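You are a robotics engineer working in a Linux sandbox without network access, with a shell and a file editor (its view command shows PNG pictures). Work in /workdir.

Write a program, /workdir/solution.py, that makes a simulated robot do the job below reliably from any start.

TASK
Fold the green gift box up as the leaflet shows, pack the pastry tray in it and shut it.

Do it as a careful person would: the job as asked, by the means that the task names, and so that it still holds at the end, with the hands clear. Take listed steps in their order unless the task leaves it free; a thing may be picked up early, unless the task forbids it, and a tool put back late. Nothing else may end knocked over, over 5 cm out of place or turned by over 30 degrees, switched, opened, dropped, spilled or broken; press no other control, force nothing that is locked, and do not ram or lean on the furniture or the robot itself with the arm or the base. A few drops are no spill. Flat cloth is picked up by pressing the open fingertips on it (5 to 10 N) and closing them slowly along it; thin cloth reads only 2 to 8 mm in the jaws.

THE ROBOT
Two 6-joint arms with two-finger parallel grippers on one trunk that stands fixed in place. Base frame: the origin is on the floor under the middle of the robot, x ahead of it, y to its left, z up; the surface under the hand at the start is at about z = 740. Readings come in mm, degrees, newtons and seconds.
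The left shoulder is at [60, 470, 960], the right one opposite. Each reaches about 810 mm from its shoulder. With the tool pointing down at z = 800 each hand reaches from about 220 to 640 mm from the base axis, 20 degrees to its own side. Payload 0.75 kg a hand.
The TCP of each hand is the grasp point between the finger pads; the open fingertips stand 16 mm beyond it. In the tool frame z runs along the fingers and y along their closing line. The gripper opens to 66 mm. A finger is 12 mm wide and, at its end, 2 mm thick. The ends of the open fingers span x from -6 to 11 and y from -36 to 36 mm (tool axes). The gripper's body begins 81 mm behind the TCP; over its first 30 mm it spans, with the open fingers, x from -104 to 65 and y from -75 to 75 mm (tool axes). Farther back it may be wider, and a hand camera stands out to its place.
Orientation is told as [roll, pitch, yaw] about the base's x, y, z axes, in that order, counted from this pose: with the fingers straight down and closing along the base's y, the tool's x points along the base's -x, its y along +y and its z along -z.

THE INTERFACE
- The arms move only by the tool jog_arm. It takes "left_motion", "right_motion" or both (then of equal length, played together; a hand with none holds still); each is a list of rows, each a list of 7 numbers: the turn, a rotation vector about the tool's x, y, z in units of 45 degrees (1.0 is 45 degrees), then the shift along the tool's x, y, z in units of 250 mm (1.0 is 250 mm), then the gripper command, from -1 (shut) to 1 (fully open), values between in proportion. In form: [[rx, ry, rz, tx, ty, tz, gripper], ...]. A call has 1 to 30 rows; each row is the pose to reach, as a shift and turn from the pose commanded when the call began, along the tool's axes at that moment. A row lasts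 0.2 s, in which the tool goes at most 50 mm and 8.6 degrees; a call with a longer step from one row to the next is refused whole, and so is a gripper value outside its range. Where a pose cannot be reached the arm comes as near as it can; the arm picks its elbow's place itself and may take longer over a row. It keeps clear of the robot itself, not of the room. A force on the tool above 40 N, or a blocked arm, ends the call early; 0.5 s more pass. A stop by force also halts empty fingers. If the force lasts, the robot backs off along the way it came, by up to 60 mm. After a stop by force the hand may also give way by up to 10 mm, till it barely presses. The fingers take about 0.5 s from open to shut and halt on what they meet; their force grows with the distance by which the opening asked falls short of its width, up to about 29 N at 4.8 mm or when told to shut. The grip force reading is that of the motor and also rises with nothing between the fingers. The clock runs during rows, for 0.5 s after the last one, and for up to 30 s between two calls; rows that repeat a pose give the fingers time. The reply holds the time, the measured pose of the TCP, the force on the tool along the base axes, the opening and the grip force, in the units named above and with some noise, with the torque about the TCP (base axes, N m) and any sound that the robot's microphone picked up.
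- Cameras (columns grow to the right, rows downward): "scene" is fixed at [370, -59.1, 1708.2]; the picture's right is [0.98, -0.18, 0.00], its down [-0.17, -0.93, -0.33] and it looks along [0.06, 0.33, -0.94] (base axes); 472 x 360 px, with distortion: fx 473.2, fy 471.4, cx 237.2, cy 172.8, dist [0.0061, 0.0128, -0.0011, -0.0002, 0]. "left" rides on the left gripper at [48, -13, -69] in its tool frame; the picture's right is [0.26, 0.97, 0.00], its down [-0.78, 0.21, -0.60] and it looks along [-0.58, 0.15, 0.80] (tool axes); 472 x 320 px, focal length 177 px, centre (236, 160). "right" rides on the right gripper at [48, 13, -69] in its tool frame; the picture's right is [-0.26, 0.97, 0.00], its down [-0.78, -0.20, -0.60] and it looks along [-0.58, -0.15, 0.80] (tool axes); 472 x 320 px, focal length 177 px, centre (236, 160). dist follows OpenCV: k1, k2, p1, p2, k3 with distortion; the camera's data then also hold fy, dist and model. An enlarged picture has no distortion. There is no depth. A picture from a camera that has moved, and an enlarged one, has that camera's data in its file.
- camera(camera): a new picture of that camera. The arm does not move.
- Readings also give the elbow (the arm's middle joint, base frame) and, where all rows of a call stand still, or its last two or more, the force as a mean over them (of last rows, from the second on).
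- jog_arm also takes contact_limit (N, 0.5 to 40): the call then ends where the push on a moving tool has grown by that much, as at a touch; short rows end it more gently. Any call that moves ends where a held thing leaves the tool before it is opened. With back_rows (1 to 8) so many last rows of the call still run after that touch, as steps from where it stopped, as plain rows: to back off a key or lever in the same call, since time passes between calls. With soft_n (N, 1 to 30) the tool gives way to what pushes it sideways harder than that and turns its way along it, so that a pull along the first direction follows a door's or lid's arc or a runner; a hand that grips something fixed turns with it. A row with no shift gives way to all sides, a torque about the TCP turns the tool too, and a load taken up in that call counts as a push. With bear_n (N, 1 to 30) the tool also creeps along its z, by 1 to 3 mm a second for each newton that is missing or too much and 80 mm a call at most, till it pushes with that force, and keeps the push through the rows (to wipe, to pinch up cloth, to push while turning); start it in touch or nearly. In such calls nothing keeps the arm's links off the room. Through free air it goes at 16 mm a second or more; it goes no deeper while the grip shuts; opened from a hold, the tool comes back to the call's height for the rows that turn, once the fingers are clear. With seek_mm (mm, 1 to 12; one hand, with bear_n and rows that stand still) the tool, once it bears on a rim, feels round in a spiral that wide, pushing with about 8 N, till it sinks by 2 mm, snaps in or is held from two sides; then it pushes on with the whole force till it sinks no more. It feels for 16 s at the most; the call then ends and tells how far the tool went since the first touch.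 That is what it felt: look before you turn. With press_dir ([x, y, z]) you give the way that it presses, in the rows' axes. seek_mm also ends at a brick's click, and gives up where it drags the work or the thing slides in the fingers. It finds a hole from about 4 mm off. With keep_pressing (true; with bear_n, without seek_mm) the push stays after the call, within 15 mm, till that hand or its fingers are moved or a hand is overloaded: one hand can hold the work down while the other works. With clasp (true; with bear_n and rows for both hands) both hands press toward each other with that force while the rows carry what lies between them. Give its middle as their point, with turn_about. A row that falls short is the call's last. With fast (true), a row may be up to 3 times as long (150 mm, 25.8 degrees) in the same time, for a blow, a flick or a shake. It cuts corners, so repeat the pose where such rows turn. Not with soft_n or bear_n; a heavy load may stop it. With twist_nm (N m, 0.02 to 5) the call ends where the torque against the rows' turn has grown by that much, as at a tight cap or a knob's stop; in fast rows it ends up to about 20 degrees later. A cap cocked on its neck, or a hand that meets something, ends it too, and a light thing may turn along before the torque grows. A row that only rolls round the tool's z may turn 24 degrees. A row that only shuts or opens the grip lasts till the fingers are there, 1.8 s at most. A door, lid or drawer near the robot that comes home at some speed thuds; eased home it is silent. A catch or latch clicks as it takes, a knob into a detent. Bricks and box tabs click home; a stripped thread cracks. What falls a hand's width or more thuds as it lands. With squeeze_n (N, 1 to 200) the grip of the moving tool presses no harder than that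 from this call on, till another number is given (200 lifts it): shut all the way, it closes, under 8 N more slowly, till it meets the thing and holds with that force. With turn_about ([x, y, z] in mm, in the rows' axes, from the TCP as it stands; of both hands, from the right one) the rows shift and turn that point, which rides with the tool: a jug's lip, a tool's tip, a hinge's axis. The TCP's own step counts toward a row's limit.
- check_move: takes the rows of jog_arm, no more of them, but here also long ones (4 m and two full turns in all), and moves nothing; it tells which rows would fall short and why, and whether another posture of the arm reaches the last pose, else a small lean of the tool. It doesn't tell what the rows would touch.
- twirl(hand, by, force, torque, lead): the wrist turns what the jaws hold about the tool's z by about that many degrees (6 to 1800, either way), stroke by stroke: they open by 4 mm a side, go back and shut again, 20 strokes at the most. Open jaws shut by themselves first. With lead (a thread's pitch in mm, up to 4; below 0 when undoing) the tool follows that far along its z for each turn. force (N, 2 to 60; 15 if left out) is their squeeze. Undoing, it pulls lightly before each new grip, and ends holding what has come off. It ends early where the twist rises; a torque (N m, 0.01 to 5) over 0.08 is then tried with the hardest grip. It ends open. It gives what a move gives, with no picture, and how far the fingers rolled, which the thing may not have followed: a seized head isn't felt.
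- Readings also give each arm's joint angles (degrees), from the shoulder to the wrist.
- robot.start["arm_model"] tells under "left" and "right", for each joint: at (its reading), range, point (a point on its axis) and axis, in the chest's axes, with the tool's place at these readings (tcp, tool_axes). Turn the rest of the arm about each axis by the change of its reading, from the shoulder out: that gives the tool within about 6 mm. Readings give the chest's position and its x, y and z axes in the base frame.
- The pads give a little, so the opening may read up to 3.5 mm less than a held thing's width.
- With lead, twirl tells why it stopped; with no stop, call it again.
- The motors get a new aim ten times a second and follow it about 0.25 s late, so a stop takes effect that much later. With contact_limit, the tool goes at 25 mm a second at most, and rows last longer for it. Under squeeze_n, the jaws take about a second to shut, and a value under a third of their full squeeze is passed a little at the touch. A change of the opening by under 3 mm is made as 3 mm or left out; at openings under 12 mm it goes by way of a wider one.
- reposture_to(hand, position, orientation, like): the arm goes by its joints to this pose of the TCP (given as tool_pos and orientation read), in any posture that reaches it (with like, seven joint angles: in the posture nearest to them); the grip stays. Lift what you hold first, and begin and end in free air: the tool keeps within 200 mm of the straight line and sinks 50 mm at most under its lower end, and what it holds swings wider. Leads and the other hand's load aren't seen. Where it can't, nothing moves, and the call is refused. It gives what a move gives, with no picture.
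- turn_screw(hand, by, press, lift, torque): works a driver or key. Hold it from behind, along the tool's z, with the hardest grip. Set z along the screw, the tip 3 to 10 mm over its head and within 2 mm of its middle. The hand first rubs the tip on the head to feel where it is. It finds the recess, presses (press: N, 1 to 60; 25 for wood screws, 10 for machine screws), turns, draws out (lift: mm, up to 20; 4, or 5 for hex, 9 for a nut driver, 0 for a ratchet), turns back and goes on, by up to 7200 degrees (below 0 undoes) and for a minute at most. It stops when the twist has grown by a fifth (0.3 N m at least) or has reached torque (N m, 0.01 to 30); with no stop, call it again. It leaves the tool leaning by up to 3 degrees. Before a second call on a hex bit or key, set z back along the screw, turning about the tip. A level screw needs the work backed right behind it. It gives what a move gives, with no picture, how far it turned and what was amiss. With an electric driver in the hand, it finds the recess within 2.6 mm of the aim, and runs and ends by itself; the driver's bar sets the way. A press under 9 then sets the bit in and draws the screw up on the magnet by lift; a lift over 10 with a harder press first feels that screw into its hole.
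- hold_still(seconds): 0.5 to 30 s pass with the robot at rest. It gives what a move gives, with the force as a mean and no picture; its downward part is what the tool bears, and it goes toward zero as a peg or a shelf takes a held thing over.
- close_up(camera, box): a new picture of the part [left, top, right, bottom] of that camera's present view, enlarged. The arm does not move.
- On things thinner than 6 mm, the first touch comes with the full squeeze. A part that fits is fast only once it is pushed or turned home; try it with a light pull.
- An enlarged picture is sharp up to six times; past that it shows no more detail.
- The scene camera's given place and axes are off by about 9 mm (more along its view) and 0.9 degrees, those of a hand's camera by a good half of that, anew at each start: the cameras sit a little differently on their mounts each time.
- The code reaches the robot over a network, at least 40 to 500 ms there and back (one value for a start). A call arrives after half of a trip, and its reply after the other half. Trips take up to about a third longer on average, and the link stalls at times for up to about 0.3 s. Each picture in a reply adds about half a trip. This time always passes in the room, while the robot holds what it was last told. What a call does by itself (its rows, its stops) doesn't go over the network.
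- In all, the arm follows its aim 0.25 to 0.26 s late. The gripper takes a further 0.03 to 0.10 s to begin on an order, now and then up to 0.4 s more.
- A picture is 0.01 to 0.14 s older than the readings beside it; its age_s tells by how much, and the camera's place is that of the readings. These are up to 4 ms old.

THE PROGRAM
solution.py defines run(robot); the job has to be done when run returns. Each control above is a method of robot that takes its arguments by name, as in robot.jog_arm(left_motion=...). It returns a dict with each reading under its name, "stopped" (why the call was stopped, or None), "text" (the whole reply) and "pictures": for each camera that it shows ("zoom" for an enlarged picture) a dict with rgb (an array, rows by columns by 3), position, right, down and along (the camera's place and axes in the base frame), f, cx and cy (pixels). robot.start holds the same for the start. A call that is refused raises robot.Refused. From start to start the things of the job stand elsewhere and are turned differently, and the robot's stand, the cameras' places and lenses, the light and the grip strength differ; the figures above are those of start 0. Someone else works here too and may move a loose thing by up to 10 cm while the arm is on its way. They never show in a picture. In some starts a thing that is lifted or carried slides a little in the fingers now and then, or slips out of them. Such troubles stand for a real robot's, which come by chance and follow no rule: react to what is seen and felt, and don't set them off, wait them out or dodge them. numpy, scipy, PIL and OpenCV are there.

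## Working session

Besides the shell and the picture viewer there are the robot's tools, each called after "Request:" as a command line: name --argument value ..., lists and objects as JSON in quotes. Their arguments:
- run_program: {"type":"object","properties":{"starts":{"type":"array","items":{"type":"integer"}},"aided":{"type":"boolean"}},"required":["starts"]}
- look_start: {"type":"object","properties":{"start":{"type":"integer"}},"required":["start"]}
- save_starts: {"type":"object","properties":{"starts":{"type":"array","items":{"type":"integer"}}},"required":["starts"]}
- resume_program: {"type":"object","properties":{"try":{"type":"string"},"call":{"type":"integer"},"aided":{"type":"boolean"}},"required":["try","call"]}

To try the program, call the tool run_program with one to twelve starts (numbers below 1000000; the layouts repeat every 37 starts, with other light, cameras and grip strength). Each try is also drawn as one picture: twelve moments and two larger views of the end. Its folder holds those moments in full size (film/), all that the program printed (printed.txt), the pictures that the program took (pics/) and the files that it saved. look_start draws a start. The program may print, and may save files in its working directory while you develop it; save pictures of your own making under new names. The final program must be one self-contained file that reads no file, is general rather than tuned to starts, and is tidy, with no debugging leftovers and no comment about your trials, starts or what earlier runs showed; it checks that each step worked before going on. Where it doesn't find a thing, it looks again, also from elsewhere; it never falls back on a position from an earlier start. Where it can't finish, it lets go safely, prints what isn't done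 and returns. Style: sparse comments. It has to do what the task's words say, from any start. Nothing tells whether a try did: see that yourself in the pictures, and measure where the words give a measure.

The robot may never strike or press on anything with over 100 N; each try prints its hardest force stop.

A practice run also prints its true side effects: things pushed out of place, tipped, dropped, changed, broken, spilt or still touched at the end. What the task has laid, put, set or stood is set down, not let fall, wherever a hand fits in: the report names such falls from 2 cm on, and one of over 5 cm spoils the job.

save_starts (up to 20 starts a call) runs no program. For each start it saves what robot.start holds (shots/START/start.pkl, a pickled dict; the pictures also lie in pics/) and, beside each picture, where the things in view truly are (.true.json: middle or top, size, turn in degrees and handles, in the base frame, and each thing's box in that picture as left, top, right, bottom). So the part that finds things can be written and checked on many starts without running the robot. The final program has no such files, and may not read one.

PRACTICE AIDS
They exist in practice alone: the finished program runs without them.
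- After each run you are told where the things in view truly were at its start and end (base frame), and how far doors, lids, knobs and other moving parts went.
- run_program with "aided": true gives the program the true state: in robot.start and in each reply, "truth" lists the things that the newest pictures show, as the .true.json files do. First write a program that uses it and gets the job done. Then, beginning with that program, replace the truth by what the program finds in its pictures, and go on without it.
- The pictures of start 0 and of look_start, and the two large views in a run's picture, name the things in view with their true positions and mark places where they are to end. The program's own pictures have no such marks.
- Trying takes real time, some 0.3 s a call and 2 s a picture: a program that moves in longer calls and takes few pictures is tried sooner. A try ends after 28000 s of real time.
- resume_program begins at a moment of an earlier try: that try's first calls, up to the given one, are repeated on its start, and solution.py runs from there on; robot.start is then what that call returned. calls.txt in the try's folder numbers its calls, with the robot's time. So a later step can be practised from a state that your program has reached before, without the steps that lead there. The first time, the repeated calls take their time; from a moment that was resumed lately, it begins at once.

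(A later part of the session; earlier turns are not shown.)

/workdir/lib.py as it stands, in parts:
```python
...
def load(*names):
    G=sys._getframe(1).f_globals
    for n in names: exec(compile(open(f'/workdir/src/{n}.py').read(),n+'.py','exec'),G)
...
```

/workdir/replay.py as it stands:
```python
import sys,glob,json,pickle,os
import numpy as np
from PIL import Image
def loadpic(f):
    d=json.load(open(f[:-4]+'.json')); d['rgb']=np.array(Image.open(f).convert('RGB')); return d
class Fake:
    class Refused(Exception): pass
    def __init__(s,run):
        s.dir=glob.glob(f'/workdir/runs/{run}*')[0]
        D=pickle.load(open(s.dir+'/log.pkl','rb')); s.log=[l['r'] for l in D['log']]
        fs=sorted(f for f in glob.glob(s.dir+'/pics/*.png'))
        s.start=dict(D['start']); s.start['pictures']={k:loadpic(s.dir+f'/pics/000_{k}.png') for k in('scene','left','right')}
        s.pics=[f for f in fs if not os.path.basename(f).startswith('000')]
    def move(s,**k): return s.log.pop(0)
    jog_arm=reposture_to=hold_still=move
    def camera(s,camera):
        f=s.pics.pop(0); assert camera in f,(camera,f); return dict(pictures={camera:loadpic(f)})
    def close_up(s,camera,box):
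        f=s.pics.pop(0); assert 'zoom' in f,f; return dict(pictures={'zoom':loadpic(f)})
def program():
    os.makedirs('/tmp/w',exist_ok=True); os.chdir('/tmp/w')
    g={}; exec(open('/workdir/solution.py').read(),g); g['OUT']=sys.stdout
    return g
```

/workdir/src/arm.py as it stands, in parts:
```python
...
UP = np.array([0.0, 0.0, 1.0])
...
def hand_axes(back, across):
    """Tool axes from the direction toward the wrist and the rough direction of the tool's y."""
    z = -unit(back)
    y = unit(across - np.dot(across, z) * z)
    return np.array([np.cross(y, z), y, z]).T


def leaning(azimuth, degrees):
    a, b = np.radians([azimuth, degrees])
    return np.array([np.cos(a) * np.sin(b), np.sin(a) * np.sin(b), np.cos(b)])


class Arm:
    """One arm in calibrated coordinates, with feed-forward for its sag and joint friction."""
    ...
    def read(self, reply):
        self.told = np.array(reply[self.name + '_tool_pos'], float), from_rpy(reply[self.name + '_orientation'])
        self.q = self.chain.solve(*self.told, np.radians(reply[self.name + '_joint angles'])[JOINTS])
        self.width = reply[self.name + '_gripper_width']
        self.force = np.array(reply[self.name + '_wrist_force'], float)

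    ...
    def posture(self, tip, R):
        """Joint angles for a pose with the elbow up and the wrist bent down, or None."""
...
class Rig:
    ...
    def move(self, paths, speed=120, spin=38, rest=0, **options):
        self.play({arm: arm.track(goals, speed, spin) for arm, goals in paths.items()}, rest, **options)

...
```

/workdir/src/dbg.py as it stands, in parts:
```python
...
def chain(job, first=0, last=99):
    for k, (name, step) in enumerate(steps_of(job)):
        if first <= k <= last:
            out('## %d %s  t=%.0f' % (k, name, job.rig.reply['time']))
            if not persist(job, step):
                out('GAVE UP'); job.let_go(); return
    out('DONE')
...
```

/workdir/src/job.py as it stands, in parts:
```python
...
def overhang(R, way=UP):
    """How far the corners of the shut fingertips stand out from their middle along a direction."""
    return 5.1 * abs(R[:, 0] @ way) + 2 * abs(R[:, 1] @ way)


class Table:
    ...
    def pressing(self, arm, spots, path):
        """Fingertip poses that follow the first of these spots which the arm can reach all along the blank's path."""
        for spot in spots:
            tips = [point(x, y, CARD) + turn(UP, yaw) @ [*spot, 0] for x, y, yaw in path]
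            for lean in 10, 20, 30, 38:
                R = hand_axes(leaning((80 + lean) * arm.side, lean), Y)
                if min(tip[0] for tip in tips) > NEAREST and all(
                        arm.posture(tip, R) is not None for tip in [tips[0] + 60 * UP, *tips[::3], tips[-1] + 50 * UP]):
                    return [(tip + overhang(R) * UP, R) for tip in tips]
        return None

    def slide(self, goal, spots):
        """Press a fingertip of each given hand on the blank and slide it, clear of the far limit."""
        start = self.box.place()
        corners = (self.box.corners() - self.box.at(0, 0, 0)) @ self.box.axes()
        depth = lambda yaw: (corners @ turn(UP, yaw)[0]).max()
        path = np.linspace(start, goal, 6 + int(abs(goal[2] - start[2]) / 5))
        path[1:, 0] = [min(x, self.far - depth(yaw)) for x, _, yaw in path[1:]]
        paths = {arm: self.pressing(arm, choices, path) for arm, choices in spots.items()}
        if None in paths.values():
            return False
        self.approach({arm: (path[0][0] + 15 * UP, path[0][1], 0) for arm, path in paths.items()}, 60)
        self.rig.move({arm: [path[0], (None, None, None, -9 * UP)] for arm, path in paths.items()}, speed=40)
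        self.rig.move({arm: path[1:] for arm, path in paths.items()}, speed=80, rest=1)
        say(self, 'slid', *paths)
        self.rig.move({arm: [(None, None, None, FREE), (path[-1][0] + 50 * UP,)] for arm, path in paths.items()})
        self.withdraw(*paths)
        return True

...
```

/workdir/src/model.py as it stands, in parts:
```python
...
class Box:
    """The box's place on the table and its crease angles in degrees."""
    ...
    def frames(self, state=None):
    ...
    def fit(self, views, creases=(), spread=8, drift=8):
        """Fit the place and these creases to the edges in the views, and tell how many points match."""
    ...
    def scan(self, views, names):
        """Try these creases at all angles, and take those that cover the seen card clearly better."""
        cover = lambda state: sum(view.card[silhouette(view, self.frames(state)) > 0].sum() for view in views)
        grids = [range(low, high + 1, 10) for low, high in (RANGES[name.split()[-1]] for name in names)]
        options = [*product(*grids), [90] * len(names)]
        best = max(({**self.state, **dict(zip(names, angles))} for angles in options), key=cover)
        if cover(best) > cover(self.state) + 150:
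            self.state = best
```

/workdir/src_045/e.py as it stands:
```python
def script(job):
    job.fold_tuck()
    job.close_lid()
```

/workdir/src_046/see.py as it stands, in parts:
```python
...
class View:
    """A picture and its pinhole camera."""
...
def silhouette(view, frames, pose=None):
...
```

```bash
cd /workdir && python3 - <<'E'
s=open('src/job.py').read()
s=s.replace('''"""Fingertip poses that follow the first of these spots which the arm can reach all along the blank's path."""
''','''"""Goals that press and drag the first of these spots which the arm can reach all along the blank's path."""
''')
s=s.replace('''                    return [(tip + overhang(R) * UP, R) for tip in tips]
''','''                    pushes = [4 * way / (np.linalg.norm(way) + 2) - 9 * UP for way in np.gradient(tips, axis=0)]
                    return [(tip + overhang(R) * UP, R, 0, push) for tip, push in zip(tips, pushes)]
''')
s=s.replace('''        self.rig.move({arm: [path[0], (None, None, None, -9 * UP)] for arm, path in paths.items()}, speed=40)
        self.rig.move({arm: path[1:] for arm, path in paths.items()}, speed=80, rest=1)
''','''        self.rig.move({arm: [path[0][:2], path[0]] for arm, path in paths.items()}, speed=40)
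        self.rig.move({arm: [(*path[1], 1.2), *path[2:]] for arm, path in paths.items()}, speed=70, rest=1)
''')
open('src/job.py','w').write(s)
E
grep -n "ears\|## [56]" runs/050_start23/log.txt | head; ./lg 050_start23 195 380 | cut -c1-230; cat t8.py t9.py
```

```text
49:## 5 fold the right ears  t=184
58:## 6 fold the left ears  t=232
== runs/050_start23
195 turned r[-48 -71 40 ] e[0 -1 4 ] F[-13 10 2] w2 | box 378,5,743 y180 t1 RFe=-22 RBe=-38 LFe=-22 LBe=-38 B=87 lid=-45
200 located | 378,5 y180 RFe=-22 RBe=-38 LFe=-22 LBe=-38 tuck=3 | est 377,4 y178 F=80 lid=-44 tuck=3 LFe=-22 LBe=-33 RFe=-25 RBe=-39
203 look 470 0.90 | 378,5 y180 RFe=-22 LFe=-22 B=87 lid=-45 tuck=3 | est 380,4 y179 lid=-47 tuck=5 LFe=-21 LBe=-33 RFe=-22 RBe=-39
207 holding r[-12 38 2] e[-0 -1 -0] F[1 -1 11] w0 | 378,5 y180 RFe=-22 LFe=-22 LBe=-38 B=87 lid=-45
215 swept l[-28 -54 13] e[-1 1 3] F[5 -7 3] w0 | 378,5 y180 RFe=152 LFe=-22 LBe=-38 F=83 B=87 lid=-45
226 swept l[28 -52 14] e[1 3 4] F[6 -6 3] w0 | 378,5 y180 RFe=102 LFe=-22 LBe=-38 B=83 lid=-46
228 look 357 0.87 | 378,5 y180 RFe=76 LFe=-22 LBe=-38 F=81 B=83 lid=-46 | est 380,3 y179 F=82 B=83 lid=-46 tuck=5 LFe=-21 LBe=-33 RFe=84 RBe=85
## 6 fold the left ears t=232
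233 look 404 0.90 | 378,5 y180 RFe=76 RBe=84 LFe=-22 F=81 B=83 lid=-46 | est 380,4 y179 F=82 B=83 lid=-46 tuck=5 LFe=-21 LBe=-33 RFe=84 RBe=85
237 holding l[-9 -38 4 ] e[2 1 0] F[2 -1 14] w0 | 378,5 y180 RFe=76 RBe=84 LFe=-22 F=81 B=83 lid=-46
244 swept r[-30 54 12] e[-1 -1 2] F[3 5 2] w0 | 378,5 y180 RFe=76 RBe=84 LFe=154 F=83 B=83 lid=-46
256 swept r[31 54 14] e[2 -1 4 ] F[6 7 4] w0 | 378,5 y180 RFe=76 RBe=84 LFe=87 F=83 B=82 lid=-46
258 look 368 0.87 | 378,5 y180 RFe=76 RBe=84 LFe=85 F=83 B=82 lid=-46 | est 380,4 y179 F=83 B=82 lid=-47 tuck=5 LFe=87 LBe=20 RFe=84 RBe=85
 ** FAILED the left back ear panel stands at only 20 degrees
272 located | 378,5 y180 RFe=76 RBe=84 LFe=85 LBe=87 | est 380,4 y179 F=83 B=82 lid=-47 tuck=5 LFe=87 LBe=20 RFe=84 RBe=85
276 look 825 0.97 | 378,5 y180 RFe=76 RBe=84 LFe=85 LBe=87 lid=-46 | est 380,4 y179 F=84 B=82 lid=-46 tuck=5 LFe=87 LBe=20 RFe=84 RBe=87
285 look 475 0.93 | 378,5 y180 RFe=76 RBe=84 LBe=87 F=83 B=82 lid=-46 | est 380,4 y179 F=84 B=82 lid=-46 tuck=5 LFe=87 LBe=20 RFe=84 RBe=87
289 holding l[-11 -39 3] e[0 0 0] F[-4 3 15] w0 | 378,5 y180 RFe=76 RBe=84 LFe=85 LBe=87 F=83 B=82
296 swept r[30 53 12] e[1 -2 2] F[6 6 2] w0 | 378,5 y180 RFe=76 RBe=84 LFe=87 LBe=156 F=83 B=82 lid=-46
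298 look 331 0.84 | 378,5 y180 RFe=76 RBe=84 LFe=74 LBe=92 F=84 B=82 | est 380,3 y179 F=84 B=82 lid=-47 tuck=5 LFe=87 LBe=30 RFe=84 RBe=87
 ** FAILED the left back ear panel stands at only 30 degrees
312 located | 378,4 y180 RFe=76 RBe=84 LFe=74 LBe=92 | est 380,3 y179 F=84 B=82 lid=-47 tuck=5 LFe=87 LBe=30 RFe=84 RBe=87
316 look 820 0.97 | 378,4 y180 RFe=76 RBe=84 LFe=74 LBe=92 lid=-46 | est 380,3 y179 F=84 B=82 lid=-46 tuck=5 LFe=86 LBe=30 RFe=84
325 look 458 0.92 | 378,4 y180 RFe=76 RBe=84 LBe=92 F=84 B=82 lid=-46 | est 380,3 y179 F=84 B=82 lid=-46 tuck=5 LFe=86 LBe=30 RFe=84
329 holding l[-10 -38 4] e[1 1 0] F[-1 1 16] w0 | 378,4 y180 RFe=76 RBe=84 LFe=74 LBe=92 F=84 B=82
336 swept r[30 53 13] e[1 -1 3] F[6 6 3] w0 | 378,4 y180 RFe=76 RBe=84 LFe=86 LBe=154 F=85 B=82 lid=-46
338 look 365 0.88 | 378,4 y180 RFe=76 RBe=84 LFe=71 LBe=92 F=85 B=82 | est 380,3 y179 F=85 B=81 lid=-46 tuck=5 LFe=72 LBe=82 RFe=84
## 7 lock the left wall t=342
343 look 392 0.91 | 378,4 y180 RFe=76 RBe=84 LFe=71 LBe=92 F=85 B=82 lid=-46 | est 380,3 y179 F=85 B=81 lid=-46 tuck=5 LFe=72 LBe=82 RFe=84
347 holding l[-10 -27 4] e[1 0 0] F[0 -1 16] w0 | 378,4 y180 RFe=76 RBe=84 LFe=71 LBe=92 F=85 B=82 lid=-46
355 squared r[-0 69 46] e[-0 -0 -4] F[2 2 3] w38 | 378,4 y180 RFe=76 RBe=84 LFe=71 LBe=87 F=85 B=86 lid=-46
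363 bearing r[-16 169 4] e[1 -0 -1] F[10 15 3] w66 | 378,5 y180 RFe=76 RBe=84 LFe=71 LBe=86 F=85 B=86 lid=-46
366 pried r[-18 148 48] e[-0 2 -2] F[3 9 2] w66 | 378,6 y180 Lt=12 Li=42 RFe=76 RBe=84 LFe=71 LBe=86 F=85 B=86 lid=-46
369 look 282 0.96 | 378,6 y180 Li=16 RFe=76 RBe=84 LFe=71 LBe=86 F=85 B=86 lid=-46 | est 380,5 y180 F=85 B=85 lid=-46 tuck=5 LFe=72 LBe=82 Li=7 RFe=84
377 rolled r[-1 72 14 ] e[-1 0 -0] F[6 8 2] w36 | 378,6 y180 Lt=70 Li=79 RFe=76 RBe=84 F=81 B=86 lid=-46
from dry import *
import time
NAME={'front':'front wall','back':'back wall','lid':'lid','tuck':'tuck flap'}
for s in SIDES:
    NAME.update({f'{s} front ear':f'{s} front ear',f'{s} back ear':f'{s} back ear',f'{s} wing':f'{s} lid wing',f'{s} outer':f'{s} outer wall'})
SH=lambda n:''.join(w[0] for w in n.split()) if ' ' in n else n
def err(box,T,names):
    return ' '.join('%s%+.0f'%(SH(n),box.state[n]-T[NAME[n]]['now']) for n in names if n in NAME and NAME[n] in T and abs(box.state[n]-T[NAME[n]]['now'])>4)
def groups(names):
    g=[x for x in (['front'],['back','lid'],['lid','tuck']) if all(n in names for n in x)]
    return g+[[n] for n in names if 'ear' in n or 'wing' in n]+[[s+' outer',s+' top'] for s in SIDES if s+' outer' in names]
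if __name__=='__main__':
  for r in sys.argv[1:]:
    V=pickle.load(open(glob.glob(f'runs/{r}*/views.pkl')[0],'rb'))
    for d in V:
        if len(d['views'])<3 or len(d['names'])<7 : continue
        views=[View(v) for v in d['views']]; s='%s %3.0f'%(r,d['t']); g=groups(d['names']); N=d['names']
        for plan in ('p s s f5','s f8 s f5','s s f10 f6','p s f10 s f10 f5'):
            box=Box(0,0,0); box.state.update(d['state']); t0=time.time()
            for op in plan.split():
                if op=='p': box.fit(views,[],[8,8,3])
                elif op=='s':
                    for x in g: box.scan(views,x)
                else:
                    n=[k for k in N if not box.hidden(k)]; box.fit(views,n,[8,8,3]+[int(op[1:])]*len(n))
            s+=' | %.2f %s'%(agreement(views,box.frames()),err(box,d['truth'],N))
        print(s,flush=True)
from t8 import *
from PIL import Image
r,t=sys.argv[1],float(sys.argv[2])
V=pickle.load(open(glob.glob(f'runs/{r}*/views.pkl')[0],'rb')); d=min(V,key=lambda d:abs(d['t']-t))
views=[View(v) for v in d['views']]; box=Box(0,0,0); box.state.update(d['state']); N=d['names']
if len(sys.argv)>3:
    for n,k in NAME.items():
        if k in d['truth']: box.state[n]=d['truth'][k]['now']
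    box.fit(views,[],[8,8,3]); box.fit(views,[],[8,8,3])
else:
    for _ in range(2):
        for x in d.get('scans',groups(N)): box.scan(views,x)
        n=[k for k in N if not box.hidden(k)]; box.fit(views,n,[8,8,3]+[8]*len(n))
print(agreement(views,box.frames()),[round(agreement([v],box.frames()),2) for v in views],err(box,d['truth'],list(NAME)),box.place())
tiles=[]
for v in views:
    _,px,nm=outline(v,box.frames()); im=cv2.resize(v.rgb.astype(np.uint8),None,fx=2,fy=2,interpolation=cv2.INTER_CUBIC)
    gap,seen=v.edges(px,nm,4) if len(px) else ([],[])
    for p,s in zip(px,seen): cv2.circle(im,tuple((2*p).astype(int)),1,(255,0,0) if s else (0,0,255),-1)
    c=np.clip(2*px.mean(0) if len(px) else [472,320],[280,280],np.array(im.shape[1::-1])-280).astype(int)
    tiles.append(im[c[1]-280:c[1]+280,c[0]-280:c[0]+280])
Image.fromarray(np.hstack(tiles)).save('v/a.png')
```

```bash
cd /workdir && cat > t13.py <<'E'
from t8 import *
from PIL import Image
r,t,name=sys.argv[1],float(sys.argv[2]),sys.argv[3]
V=pickle.load(open(glob.glob(f'runs/{r}*/views.pkl')[0],'rb')); d=min(V,key=lambda d:abs(d['t']-t))
views=[View(v) for v in d['views']]; box=Box(0,0,0); box.state.update(d['state']); box.fit(views)
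for a in range(-40,111,10):
    f=box.frames({**box.state,name:a}); print(a,[int(v.card[silhouette(v,f)>0].sum()-v.card[silhouette(v,box.frames())>0].sum()) for v in views])
tiles=[]
for v in views:
    im=cv2.resize(v.rgb.astype(np.uint8),None,fx=2,fy=2,interpolation=cv2.INTER_CUBIC)
    m=silhouette(v,box.frames()); cs,_=cv2.findContours(cv2.resize(m,None,fx=2,fy=2,interpolation=0),cv2.RETR_LIST,cv2.CHAIN_APPROX_NONE); cv2.drawContours(im,cs,-1,(255,0,0),1)
    ys,xs=np.nonzero(m); c=np.clip([2*xs.mean(),2*ys.mean()],[280,280],np.array(im.shape[1::-1])-280).astype(int)
    tiles.append(im[c[1]-280:c[1]+280,c[0]-280:c[0]+280])
Image.fromarray(np.hstack(tiles)).save('v/a.png')
E
python3 t13.py 050_start23 258 "left back ear"
```

```text
-40 [-868, 0, 0]
-30 [-1359, 0, 0]
-20 [-1501, 0, -54]
-10 [-596, 0, -121]
0 [-88, 0, -3]
10 [130, 0, 0]
20 [145, 0, 0]
30 [131, 0, 0]
40 [133, 0, 0]
50 [107, 0, 0]
60 [91, 0, 0]
70 [68, 0, 0]
80 [0, 0, 0]
90 [0, 0, 0]
100 [-40, 0, 0]
110 [-70, 0, 0]
```

View /workdir/v/a.png

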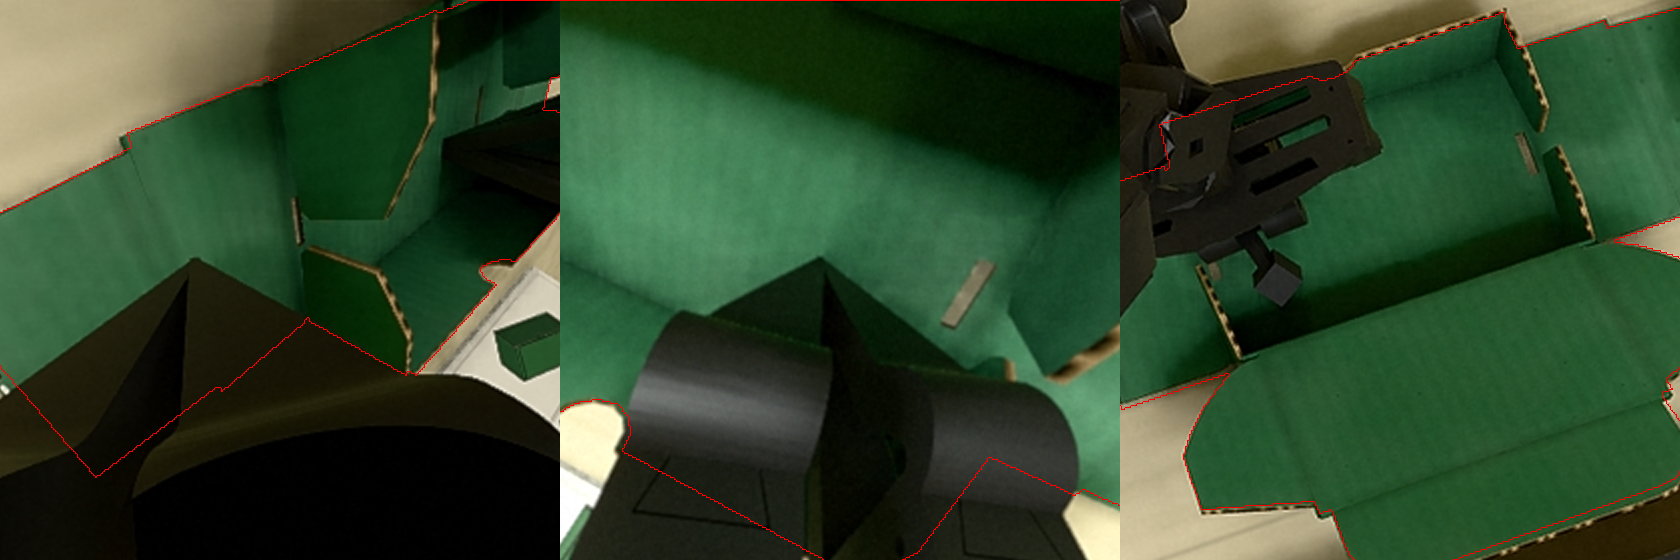

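```bash
cd /workdir && python3 - <<'E'
s=open('src/model.py').read()
s=s.replace('''        options = [*product(*grids), [90] * len(names)]
        best = max(({**self.state, **dict(zip(names, angles))} for angles in options), key=cover)
        if cover(best) > cover(self.state) + 150:
            self.state = best
''','''        options = [{**self.state, **dict(zip(names, angles))} for angles in (*product(*grids), [90] * len(names))]
        covers = [cover(option) for option in options]
        if max(covers) > cover(self.state) + 150 + min(0.1 * np.ptp(covers), 400):
            self.state = options[np.argmax(covers)]
''')
open('src/model.py','w').write(s)
E
cat src/e.py; ./mk.sh e
```

```text
def script(job):
    chain(job)
```

Request:
run_program --starts '[24,16,20,22,46]' --aided true

```text
start 24: the program ran to its end; ended at 703 s after 407 calls; force stops 0; side effects: none; picture: runs/051_start24/film.png
truly, at the start (base frame, mm): green gift box middle [292.0, 196.0, 741.0], turned -69.0 degrees; pastry tray middle [241.0, -246.0, 754.0], turned 7.0 degrees; green gift box inside top [296.0, 197.0, 743.0], turned -69.0 degrees; green gift box left lid wing middle [404.0, 342.0, 741.0], turned to 0.0 degrees (shut 90.0, open 0.0); green gift box tuck flap middle [507.0, 278.0, 741.0], turned to -0.0 degrees (shut 90.0, open 0.0); green gift box left back ear middle [326.0, 324.0, 741.0], turned to 0.0 degrees (shut 90.0, open 0.0); green gift box lid middle [438.0, 252.0, 741.0], turned to -0.0 degrees (shut 90.0, open 0.0); green gift box back wall middle [366.0, 224.0, 741.0], turned to -0.0 degrees (shut 90.0, open 0.0); green gift box left outer wall middle [251.0, 304.0, 741.0], turned to -0.0 degrees (shut 90.0, open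 0.0); green gift box left wall top middle [240.0, 333.0, 741.0], turned to -0.0 degrees (shut 90.0, open 0.0); green gift box left inner wall middle [229.0, 361.0, 741.0], turned to -0.0 degrees (shut 90.0, open 0.0); green gift box right lid wing middle [474.0, 161.0, 741.0], turned to 0.0 degrees (shut 90.0, open 0.0); nougat tin middle [730.0, -350.0, 770.0], turned -115.0 degrees; leaflet middle [682.0, 206.0, 873.0], turned -85.0 degrees; green gift box right back ear middle [403.0, 123.0, 741.0], turned to 0.0 degrees (shut 90.0, open 0.0); green gift box left front ear middle [181.0, 268.0, 741.0], turned to -0.0 degrees (shut 90.0, open 0.0)
truly, at the end (base frame, mm): green gift box middle [411.0, 9.0, 741.0], turned 94.0 degrees; green gift box right wall top middle [405.0, 94.0, 796.0], turned to 94.2 degrees (shut 90.0, open 0.0); green gift box right outer wall middle [405.0, 97.0, 769.0], turned to 89.5 degrees (shut 90.0, open 0.0); green gift box right inner wall middle [405.0, 90.0, 769.0], turned to 85.0 degrees (shut 90.0, open 0.0); green gift box left wall top middle [417.0, -76.0, 797.0], turned to 90.5 degrees (shut 90.0, open 0.0); green gift box right lid wing middle [405.0, 85.0, 775.0], turned to 91.3 degrees (shut 90.0, open 0.0); green gift box left outer wall middle [417.0, -79.0, 769.0], turned to 89.5 degrees (shut 90.0, open 0.0); green gift box left inner wall middle [416.0, -72.0, 770.0], turned to 88.8 degrees (shut 90.0, open 0.0); green gift box left lid wing middle [415.0, -68.0, 775.0], turned to 91.3 degrees (shut 90.0, open 0.0); leaflet middle [682.0, 206.0, 873.0], turned -85.0 degrees
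truly, parts that move: green gift box left lid wing turns from 90 (shut) to 0 (open) degrees: 0 at the start, 0 to 155.7 on the way, 91.3 at the end; green gift box tuck flap turns from 90 (shut) to 0 (open) degrees: -0 at the start, -5.3 to 124.8 on the way, 88.7 at the end; green gift box left back ear turns from 90 (shut) to 0 (open) degrees: 0 at the start, -69 to 90 on the way, 89.4 at the end; green gift box lid turns from 90 (shut) to 0 (open) degrees: -0 at the start, -92.1 to 90.8 on the way, 90.8 at the end; green gift box back wall turns from 90 (shut) to 0 (open) degrees: -0 at the start, -0 to 159.7 on the way, 91.2 at the end; green gift box left outer wall turns from 90 (shut) to 0 (open) degrees: -0 at the start, -0 to 90.4 on the way, 89.5 at the end; green gift box left wall top turns from 90 (shut) to 0 (open) degrees: -0 at the start, -0 to 96.6 on the way, 90.5 at the end; green gift box left inner wall turns from 90 (shut) to 0 (open) degrees: -0 at the start, -0 to 105 on the way, 88.8 at the end
Trying again: the tray is no longer under the hand
Trying again: the front panel stands at only 6 degrees
Trying again: the tuck panel stands at only 2 degrees

start 16: the program ran to its end; ended at 570 s after 344 calls; force stops 0; side effects: none; picture: runs/051_start16/film.png
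truly, at the start (base frame, mm): green gift box middle [334.0, 278.0, 741.0], turned -123.0 degrees; pastry tray middle [353.0, -138.0, 754.0], turned 175.0 degrees; green gift box inside top [337.0, 276.0, 743.0], turned -123.0 degrees; green gift box left front ear middle [328.0, 411.0, 741.0], turned to -0.0 degrees (shut 90.0, open 0.0); green gift box left outer wall middle [397.0, 375.0, 741.0], turned to -0.0 degrees (shut 90.0, open 0.0); green gift box left wall top middle [414.0, 401.0, 741.0], turned to -0.0 degrees (shut 90.0, open 0.0); green gift box left inner wall middle [431.0, 426.0, 741.0], turned to -0.0 degrees (shut 90.0, open 0.0); green gift box left back ear middle [457.0, 326.0, 741.0], turned to 0.0 degrees (shut 90.0, open 0.0); green gift box front wall middle [268.0, 321.0, 741.0], turned to 0.0 degrees (shut 90.0, open 0.0); green gift box right inner wall middle [237.0, 130.0, 741.0], turned to -0.0 degrees (shut 90.0, open 0.0); green gift box right back ear middle [340.0, 146.0, 741.0], turned to 0.0 degrees (shut 90.0, open 0.0); green gift box right wall top middle [253.0, 156.0, 741.0], turned to -0.0 degrees (shut 90.0, open 0.0); green gift box right lid wing middle [412.0, 111.0, 741.0], turned to 0.0 degrees (shut 90.0, open 0.0); green gift box back wall middle [400.0, 235.0, 741.0], turned to -0.0 degrees (shut 90.0, open 0.0); green gift box right outer wall middle [270.0, 181.0, 741.0], turned to -0.0 degrees (shut 90.0, open 0.0); green gift box left lid wing middle [518.0, 273.0, 741.0], turned to 0.0 degrees (shut 90.0, open 0.0)
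truly, at the end (base frame, mm): green gift box middle [401.0, 5.0, 741.0], turned 90.0 degrees; green gift box right wall top middle [401.0, 90.0, 796.0], turned to 94.1 degrees (shut 90.0, open 0.0); green gift box right outer wall middle [401.0, 93.0, 769.0], turned to 89.5 degrees (shut 90.0, open 0.0); green gift box left wall top middle [401.0, -80.0, 796.0], turned to 93.6 degrees (shut 90.0, open 0.0); green gift box right inner wall middle [401.0, 86.0, 769.0], turned to 85.1 degrees (shut 90.0, open 0.0); green gift box right lid wing middle [400.0, 81.0, 774.0], turned to 92.2 degrees (shut 90.0, open 0.0); green gift box left outer wall middle [401.0, -84.0, 769.0], turned to 89.5 degrees (shut 90.0, open 0.0); green gift box left inner wall middle [401.0, -77.0, 769.0], turned to 85.6 degrees (shut 90.0, open 0.0); green gift box left lid wing middle [400.0, -72.0, 774.0], turned to 91.7 degrees (shut 90.0, open 0.0)
truly, parts that move: green gift box left front ear turns from 90 (shut) to 0 (open) degrees: -0 at the start, -57.2 to 157.1 on the way, 89.4 at the end; green gift box left outer wall turns from 90 (shut) to 0 (open) degrees: -0 at the start, -0 to 90.4 on the way, 89.5 at the end; green gift box left wall top turns from 90 (shut) to 0 (open) degrees: -0 at the start, -0.1 to 94.9 on the way, 93.6 at the end; green gift box left inner wall turns from 90 (shut) to 0 (open) degrees: -0 at the start, -0.1 to 107.2 on the way, 85.6 at the end; green gift box left back ear turns from 90 (shut) to 0 (open) degrees: 0 at the start, -69.6 to 90 on the way, 89.4 at the end; green gift box front wall turns from 90 (shut) to 0 (open) degrees: 0 at the start, 0 to 154.5 on the way, 89.3 at the end; green gift box right inner wall turns from 90 (shut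) to 0 (open) degrees: -0 at the start, -0.2 to 109.2 on the way, 85.1 at the end; green gift box right back ear turns from 90 (shut) to 0 (open) degrees: 0 at the start, -69.6 to 90 on the way, 89.4 at the end

start 20: the program ran to its end; ended at 640 s after 359 calls; force stops 0; side effects: none; picture: runs/051_start20/film.png
truly, at the start (base frame, mm): green gift box middle [321.0, 134.0, 741.0], turned -70.0 degrees; pastry tray middle [259.0, -122.0, 754.0], turned 137.0 degrees; green gift box inside top [324.0, 135.0, 743.0], turned -70.0 degrees; green gift box left back ear middle [356.0, 262.0, 741.0], turned to 0.0 degrees (shut 90.0, open 0.0); green gift box left outer wall middle [280.0, 243.0, 741.0], turned to -0.0 degrees (shut 90.0, open 0.0); green gift box left wall top middle [270.0, 272.0, 741.0], turned to -0.0 degrees (shut 90.0, open 0.0); green gift box back wall middle [395.0, 162.0, 741.0], turned to -0.0 degrees (shut 90.0, open 0.0); green gift box left lid wing middle [434.0, 280.0, 741.0], turned to 0.0 degrees (shut 90.0, open 0.0); green gift box left inner wall middle [259.0, 300.0, 741.0], turned to -0.0 degrees (shut 90.0, open 0.0); green gift box lid middle [467.0, 188.0, 741.0], turned to -0.0 degrees (shut 90.0, open 0.0); green gift box left front ear middle [211.0, 208.0, 741.0], turned to -0.0 degrees (shut 90.0, open 0.0); green gift box right front ear middle [285.0, 7.0, 741.0], turned to -0.0 degrees (shut 90.0, open 0.0); green gift box front wall middle [247.0, 107.0, 741.0], turned to 0.0 degrees (shut 90.0, open 0.0); green gift box right inner wall middle [382.0, -32.0, 741.0], turned to -0.0 degrees (shut 90.0, open 0.0); green gift box right wall top middle [372.0, -4.0, 741.0], turned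 to -0.0 degrees (shut 90.0, open 0.0); green gift box right outer wall middle [361.0, 25.0, 741.0], turned to -0.0 degrees (shut 90.0, open 0.0)
truly, at the end (base frame, mm): green gift box middle [395.0, -8.0, 741.0], turned 90.0 degrees; green gift box left wall top middle [396.0, -94.0, 797.0], turned to 88.1 degrees (shut 90.0, open 0.0); green gift box right wall top middle [394.0, 77.0, 796.0], turned to 94.6 degrees (shut 90.0, open 0.0); green gift box left outer wall middle [396.0, -97.0, 769.0], turned to 89.5 degrees (shut 90.0, open 0.0); green gift box left inner wall middle [396.0, -90.0, 770.0], turned to 91.2 degrees (shut 90.0, open 0.0); green gift box left lid wing middle [395.0, -85.0, 774.0], turned to 91.4 degrees (shut 90.0, open 0.0); green gift box right outer wall middle [394.0, 80.0, 769.0], turned to 89.5 degrees (shut 90.0, open 0.0); green gift box right inner wall middle [394.0, 73.0, 769.0], turned to 84.7 degrees (shut 90.0, open 0.0); green gift box right lid wing middle [394.0, 68.0, 774.0], turned to 92.5 degrees (shut 90.0, open 0.0)
truly, parts that move: green gift box left back ear turns from 90 (shut) to 0 (open) degrees: 0 at the start, -73.7 to 90.1 on the way, 89.4 at the end; green gift box left outer wall turns from 90 (shut) to 0 (open) degrees: -0 at the start, -0 to 90.5 on the way, 89.5 at the end; green gift box left wall top turns from 90 (shut) to 0 (open) degrees: -0 at the start, -0.1 to 88.5 on the way, 88.1 at the end; green gift box back wall turns from 90 (shut) to 0 (open) degrees: -0 at the start, -0 to 161.1 on the way, 91.2 at the end; green gift box left lid wing turns from 90 (shut) to 0 (open) degrees: 0 at the start, 0 to 155.9 on the way, 91.4 at the end; green gift box left inner wall turns from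 90 (shut) to 0 (open) degrees: -0 at the start, -0.1 to 107 on the way, 91.2 at the end; green gift box lid turns from 90 (shut) to 0 (open) degrees: -0 at the start, -92.2 to 91.3 on the way, 91.3 at the end; green gift box left front ear turns from 90 (shut) to 0 (open) degrees: -0 at the start, -45.9 to 156.3 on the way, 89.4 at the end
Trying again: stopped in row 5 (right hand): the held thing left the tool; the commanded pose is now the measured one

start 22: the program ran to its end; ended at 664 s after 333 calls; force stops 0; side effects: none; picture: runs/051_start22/film.png
truly, at the start (base frame, mm): green gift box middle [342.0, 95.0, 741.0], turned -86.0 degrees; pastry tray middle [588.0, -165.0, 754.0], turned 53.0 degrees; green gift box inside top [346.0, 95.0, 743.0], turned -86.0 degrees; green gift box left outer wall middle [333.0, 211.0, 741.0], turned to -0.0 degrees (shut 90.0, open 0.0); green gift box left back ear middle [411.0, 208.0, 741.0], turned to 0.0 degrees (shut 90.0, open 0.0); green gift box left wall top middle [331.0, 242.0, 741.0], turned to -0.0 degrees (shut 90.0, open 0.0); green gift box left inner wall middle [329.0, 272.0, 741.0], turned to -0.0 degrees (shut 90.0, open 0.0); green gift box back wall middle [421.0, 101.0, 741.0], turned to -0.0 degrees (shut 90.0, open 0.0); green gift box left front ear middle [256.0, 196.0, 741.0], turned to -0.0 degrees (shut 90.0, open 0.0); green gift box left lid wing middle [491.0, 203.0, 741.0], turned to 0.0 degrees (shut 90.0, open 0.0); green gift box front wall middle [263.0, 89.0, 741.0], turned to -0.0 degrees (shut 90.0, open 0.0); green gift box lid middle [498.0, 107.0, 741.0], turned to -0.0 degrees (shut 90.0, open 0.0); green gift box right back ear middle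 [427.0, -6.0, 741.0], turned to 0.0 degrees (shut 90.0, open 0.0); green gift box right outer wall middle [350.0, -21.0, 741.0], turned to -0.0 degrees (shut 90.0, open 0.0); green gift box tuck flap middle [571.0, 112.0, 741.0], turned to -0.0 degrees (shut 90.0, open 0.0); green gift box right lid wing middle [505.0, 10.0, 741.0], turned to 0.0 degrees (shut 90.0, open 0.0)
truly, at the end (base frame, mm): green gift box middle [393.0, 0.0, 741.0], turned 90.0 degrees; green gift box left wall top middle [393.0, -86.0, 796.0], turned to 94.1 degrees (shut 90.0, open 0.0); green gift box right wall top middle [393.0, 85.0, 796.0], turned to 94.2 degrees (shut 90.0, open 0.0); green gift box left outer wall middle [393.0, -89.0, 769.0], turned to 89.5 degrees (shut 90.0, open 0.0); green gift box right outer wall middle [393.0, 88.0, 769.0], turned to 89.5 degrees (shut 90.0, open 0.0); green gift box left back ear middle [365.0, -86.0, 767.0], turned to 89.4 degrees (shut 90.0, open 0.0); green gift box left inner wall middle [393.0, -82.0, 769.0], turned to 85.1 degrees (shut 90.0, open 0.0); green gift box right inner wall middle [393.0, 81.0, 769.0], turned to 85.0 degrees (shut 90.0, open 0.0); green gift box left lid wing middle [392.0, -76.0, 774.0], turned to 93.6 degrees (shut 90.0, open 0.0); green gift box right lid wing middle [392.0, 76.0, 774.0], turned to 92.2 degrees (shut 90.0, open 0.0)
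truly, parts that move: green gift box left outer wall turns from 90 (shut) to 0 (open) degrees: -0 at the start, -0.1 to 90.4 on the way, 89.5 at the end; green gift box left back ear turns from 90 (shut) to 0 (open) degrees: 0 at the start, -73.1 to 154.5 on the way, 89.4 at the end; green gift box left wall top turns from 90 (shut) to 0 (open) degrees: -0 at the start, -0.1 to 94.9 on the way, 94.1 at the end; green gift box left inner wall turns from 90 (shut) to 0 (open) degrees: -0 at the start, -0.1 to 105.1 on the way, 85.1 at the end; green gift box back wall turns from 90 (shut) to 0 (open) degrees: -0 at the start, -0 to 160.9 on the way, 91.2 at the end; green gift box left front ear turns from 90 (shut) to 0 (open) degrees: -0 at the start, -58.7 to 156.7 on the way, 89.4 at the end; green gift box left lid wing turns from 90 (shut) to 0 (open) degrees: 0 at the start, 0 to 159.2 on the way, 93.6 at the end; green gift box front wall turns from 90 (shut) to 0 (open) degrees: -0 at the start, -0 to 154.9 on the way, 89.3 at the end

start 46: the program ran to its end; ended at 80 s after 74 calls; force stops 0; side effects: none; picture: runs/051_start46/film.png
truly, at the start (base frame, mm): green gift box middle [243.0, 219.0, 741.0], turned -94.0 degrees; pastry tray middle [486.0, -86.0, 754.0], turned -147.0 degrees; green gift box inside top [247.0, 219.0, 743.0], turned -94.0 degrees; green gift box left inner wall middle [255.0, 396.0, 741.0], turned to -0.0 degrees (shut 90.0, open 0.0); green gift box left wall top middle [253.0, 366.0, 741.0], turned to -0.0 degrees (shut 90.0, open 0.0); green gift box left back ear middle [328.0, 321.0, 741.0], turned to 0.0 degrees (shut 90.0, open 0.0); green gift box left lid wing middle [406.0, 306.0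, 741.0], turned to 0.0 degrees (shut 90.0, open 0.0); green gift box left outer wall middle [251.0, 335.0, 741.0], turned to -0.0 degrees (shut 90.0, open 0.0); green gift box left front ear middle [173.0, 331.0, 741.0], turned to -0.0 degrees (shut 90.0, open 0.0); green gift box back wall middle [322.0, 214.0, 741.0], turned to -0.0 degrees (shut 90.0, open 0.0); green gift box lid middle [400.0, 209.0, 741.0], turned to -0.0 degrees (shut 90.0, open 0.0); leaflet middle [660.0, 272.0, 873.0], turned -87.0 degrees; green gift box tuck flap middle [473.0, 205.0, 741.0], turned to -0.0 degrees (shut 90.0, open 0.0); nougat tin middle [730.0, -350.0, 770.0], turned -115.0 degrees; green gift box front wall middle [165.0, 224.0, 741.0], turned to 0.0 degrees (shut 90.0, open 0.0)
truly, at the end (base frame, mm): green gift box middle [286.0, 12.0, 742.0], turned -91.0 degrees; pastry tray middle [473.0, -338.0, 754.0], turned -90.0 degrees; green gift box inside top [290.0, 12.0, 743.0], turned -91.0 degrees; green gift box left inner wall middle [289.0, 189.0, 742.0], turned to 0.0 degrees (shut 90.0, open 0.0); green gift box left wall top middle [288.0, 159.0, 742.0], turned to 0.0 degrees (shut 90.0, open 0.0); green gift box right inner wall middle [282.0, -165.0, 742.0], turned to 0.0 degrees (shut 90.0, open 0.0); green gift box left outer wall middle [288.0, 128.0, 742.0], turned to 0.0 degrees (shut 90.0, open 0.0); green gift box right wall top middle [283.0, -135.0, 742.0], turned to 0.0 degrees (shut 90.0, open 0.0); leaflet middle [660.0, 272.0, 873.0], turned -87.0 degrees; green gift box left back ear middle [365.0, 118.0, 742.0], turned to 0.0 degrees (shut 90.0, open 0.0); green gift box left front ear middle [210.0, 121.0, 742.0], turned to 0.0 degrees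 (shut 90.0, open 0.0); green gift box right outer wall middle [284.0, -104.0, 742.0], turned to 0.0 degrees (shut 90.0, open 0.0); green gift box left lid wing middle [444.0, 106.0, 742.0], turned to 0.1 degrees (shut 90.0, open 0.0); green gift box right back ear middle [361.0, -96.0, 742.0], turned to 0.0 degrees (shut 90.0, open 0.0); green gift box right front ear middle [206.0, -94.0, 742.0], turned to 0.0 degrees (shut 90.0, open 0.0); green gift box right lid wing middle [441.0, -88.0, 742.0], turned to 0.0 degrees (shut 90.0, open 0.0)
truly, parts that move: green gift box left inner wall turns from 90 (shut) to 0 (open) degrees: -0 at the start, -0 to -0 on the way, 0 at the end; green gift box left wall top turns from 90 (shut) to 0 (open) degrees: -0 at the start, -0 to -0 on the way, 0 at the end; green gift box left back ear turns from 90 (shut) to 0 (open) degrees: 0 at the start, 0 to 0 on the way, 0 at the end; green gift box left lid wing turns from 90 (shut) to 0 (open) degrees: 0 at the start, 0 to 0.1 on the way, 0.1 at the end; green gift box left outer wall turns from 90 (shut) to 0 (open) degrees: -0 at the start, -0 to -0 on the way, 0 at the end; green gift box left front ear turns from 90 (shut) to 0 (open) degrees: -0 at the start, -0 to -0 on the way, 0 at the end; green gift box back wall turns from 90 (shut) to 0 (open) degrees: -0 at the start, -0 to -0 on the way, 0 at the end; green gift box lid turns from 90 (shut) to 0 (open) degrees: -0 at the start, -0 to -0 on the way, -0 at the end
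Trying again: the right hand cannot reach [ 287. -151.  800.]
Trying again: the right hand cannot reach [ 287. -151.  800.]
Trying again: the right hand cannot reach [ 287. -151.  800.]
Trying again: the right hand cannot reach [ 287. -151.  800.]
Trying again: the right hand cannot reach [ 287. -151.  800.]
```

```bash
cd /workdir && ./sm 5
```

```text
051_start16: DONE
051_start20: [10 stopped in row 5 (right hand): the held thing left the tool;] DONE
051_start22: DONE
051_start24: [1 the tray is no longer under the hand] [3 the front panel stands at only 6 degrees] [4 the tuck panel stands at only 2 degrees] DONE
051_start46: [2 the right hand cannot reach [ 287. -151.  800.]] [2 the right hand cannot reach [ 287. -151.  800.]] [2 the right hand cannot reach [ 287. -151.  800.]] [2 the right hand cannot reach [ 287. -151.  800.]] [2 the right hand cannot reach [ 287. -151.  800.]] GAVE UP
```

```bash
cd /workdir && ./lg 051_start46 | cut -c1-200 | sed -n 12,30p; cat > d9.py <<'E'
from replay import *
g=program(); globals().update(g)
D=pickle.load(open('/workdir/runs/051_start46/log.pkl','rb'))
arm=Arm('right',D['start']); vars(arm).update(D['log'][-1]['state']['arms']['right'])
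print(np.degrees(arm.chain.range).T, arm.errors)
for lean in 10,20,30,38:
    R=hand_axes(leaning(-(80+lean),lean),Y)
    for z in 742.6,760,780,800,802.6,820:
        q=arm.posture(np.array([287,-151,z]),R); print(lean,z,None if q is None else np.degrees(q))
E
python3 d9.py
```

```text
 23 at tray r[262 -286 18] e[0 0 3] F[1 2 2] w66 | 243,219 y-4 
 25 gripped r[260 -289 13] e[-1 -2 -1] F[-12 -11 1] w55 | 243,219 y-4 
 31 set down r[267 -540 13] e[1 0 1] F[1 1 6] w55 | 243,219 y-4 
## 2 lay the blank out t=38
 38 located | 243,219 y-4 | est 247,225 y-3 
 41 look 245 0.81 | 243,219 y-4 | est 247,225 y-3 
 49 slid l[91 -223 1] e[-0 -1 -1] F[-5 10 8] w0 | 286,12 y-1 
 54 located | 286,12 y-1 | est 289,19 y-1 
 ** FAILED the right hand cannot reach [287 -151 800]
 59 located | 286,12 y-1 | est 289,19 y-1 
 59 located | 286,12 y-1 | est 289,19 y-1 
 ** FAILED the right hand cannot reach [287 -151 800]
 64 located | 286,12 y-1 | est 289,19 y-1 
 64 located | 286,12 y-1 | est 289,19 y-1 
 ** FAILED the right hand cannot reach [287 -151 800]
 69 located | 286,12 y-1 | est 289,19 y-1 
 69 located | 286,12 y-1 | est 289,19 y-1 
 ** FAILED the right hand cannot reach [287 -151 800]
 74 located | 286,12 y-1 | est 289,19 y-1 
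[[-175. -104.    2. -175. -105. -175.]
 [ 175.   70.  178.  175.  126.  175.]] [ 0.9  0.1 -0.4 -0.8 -2.2 -1.  -0.3  1.  -0.1  3.6  2.6  8.5 -0.2  0.1  0.1]
10 742.6 [ 49.6  26.9 118.   14.3  30.5  40. ]
10 760 [ 49.6  24.2 117.9  13.2  33.2  41.2]
10 780 [ 49.6  21.2 117.6  12.1  36.5  42.5]
10 800 [ 49.6  18.4 117.1  11.2  39.8  43.6]
10 802.6 [ 49.6  18.  117.   11.1  40.3  43.7]
10 820 [ 49.6  15.7 116.2  10.5  43.2  44.5]
20 742.6 [ 47.4  24.8 126.   41.4  18.3  10.8]
20 760 [ 47.4  21.7 126.1  35.4  20.7  17. ]
20 780 [ 47.4  18.3 125.9  30.2  23.7  22.5]
20 800 [ 47.5  15.1 125.4  26.2  27.   26.9]
20 802.6 [ 47.5  14.7 125.3  25.8  27.4  27.4]
20 820 [ 47.5  12.  124.7  23.1  30.4  30.3]
30 742.6 [ 47.2  24.3 134.  120.2  14.6 -71. ]
30 760 None
30 780 None
30 800 None
30 802.6 [ 47.2  12.5 134.   63.3  14.4 -13. ]
30 820 [ 47.2   9.4 133.5  50.4  16.4   0.3]
38 742.6 [  49.1   25.7  139.6  162.    25.8 -115.3]
38 760 [  49.1   21.8  140.2  159.    22.5 -112.1]
38 780 [  49.1   17.3  140.5  153.8   18.7 -106.6]
38 800 [ 49.1  12.9 140.4 145.   14.9 -97.5]
38 802.6 [ 49.1  12.3 140.4 143.5  14.5 -95.9]
38 820 None
```

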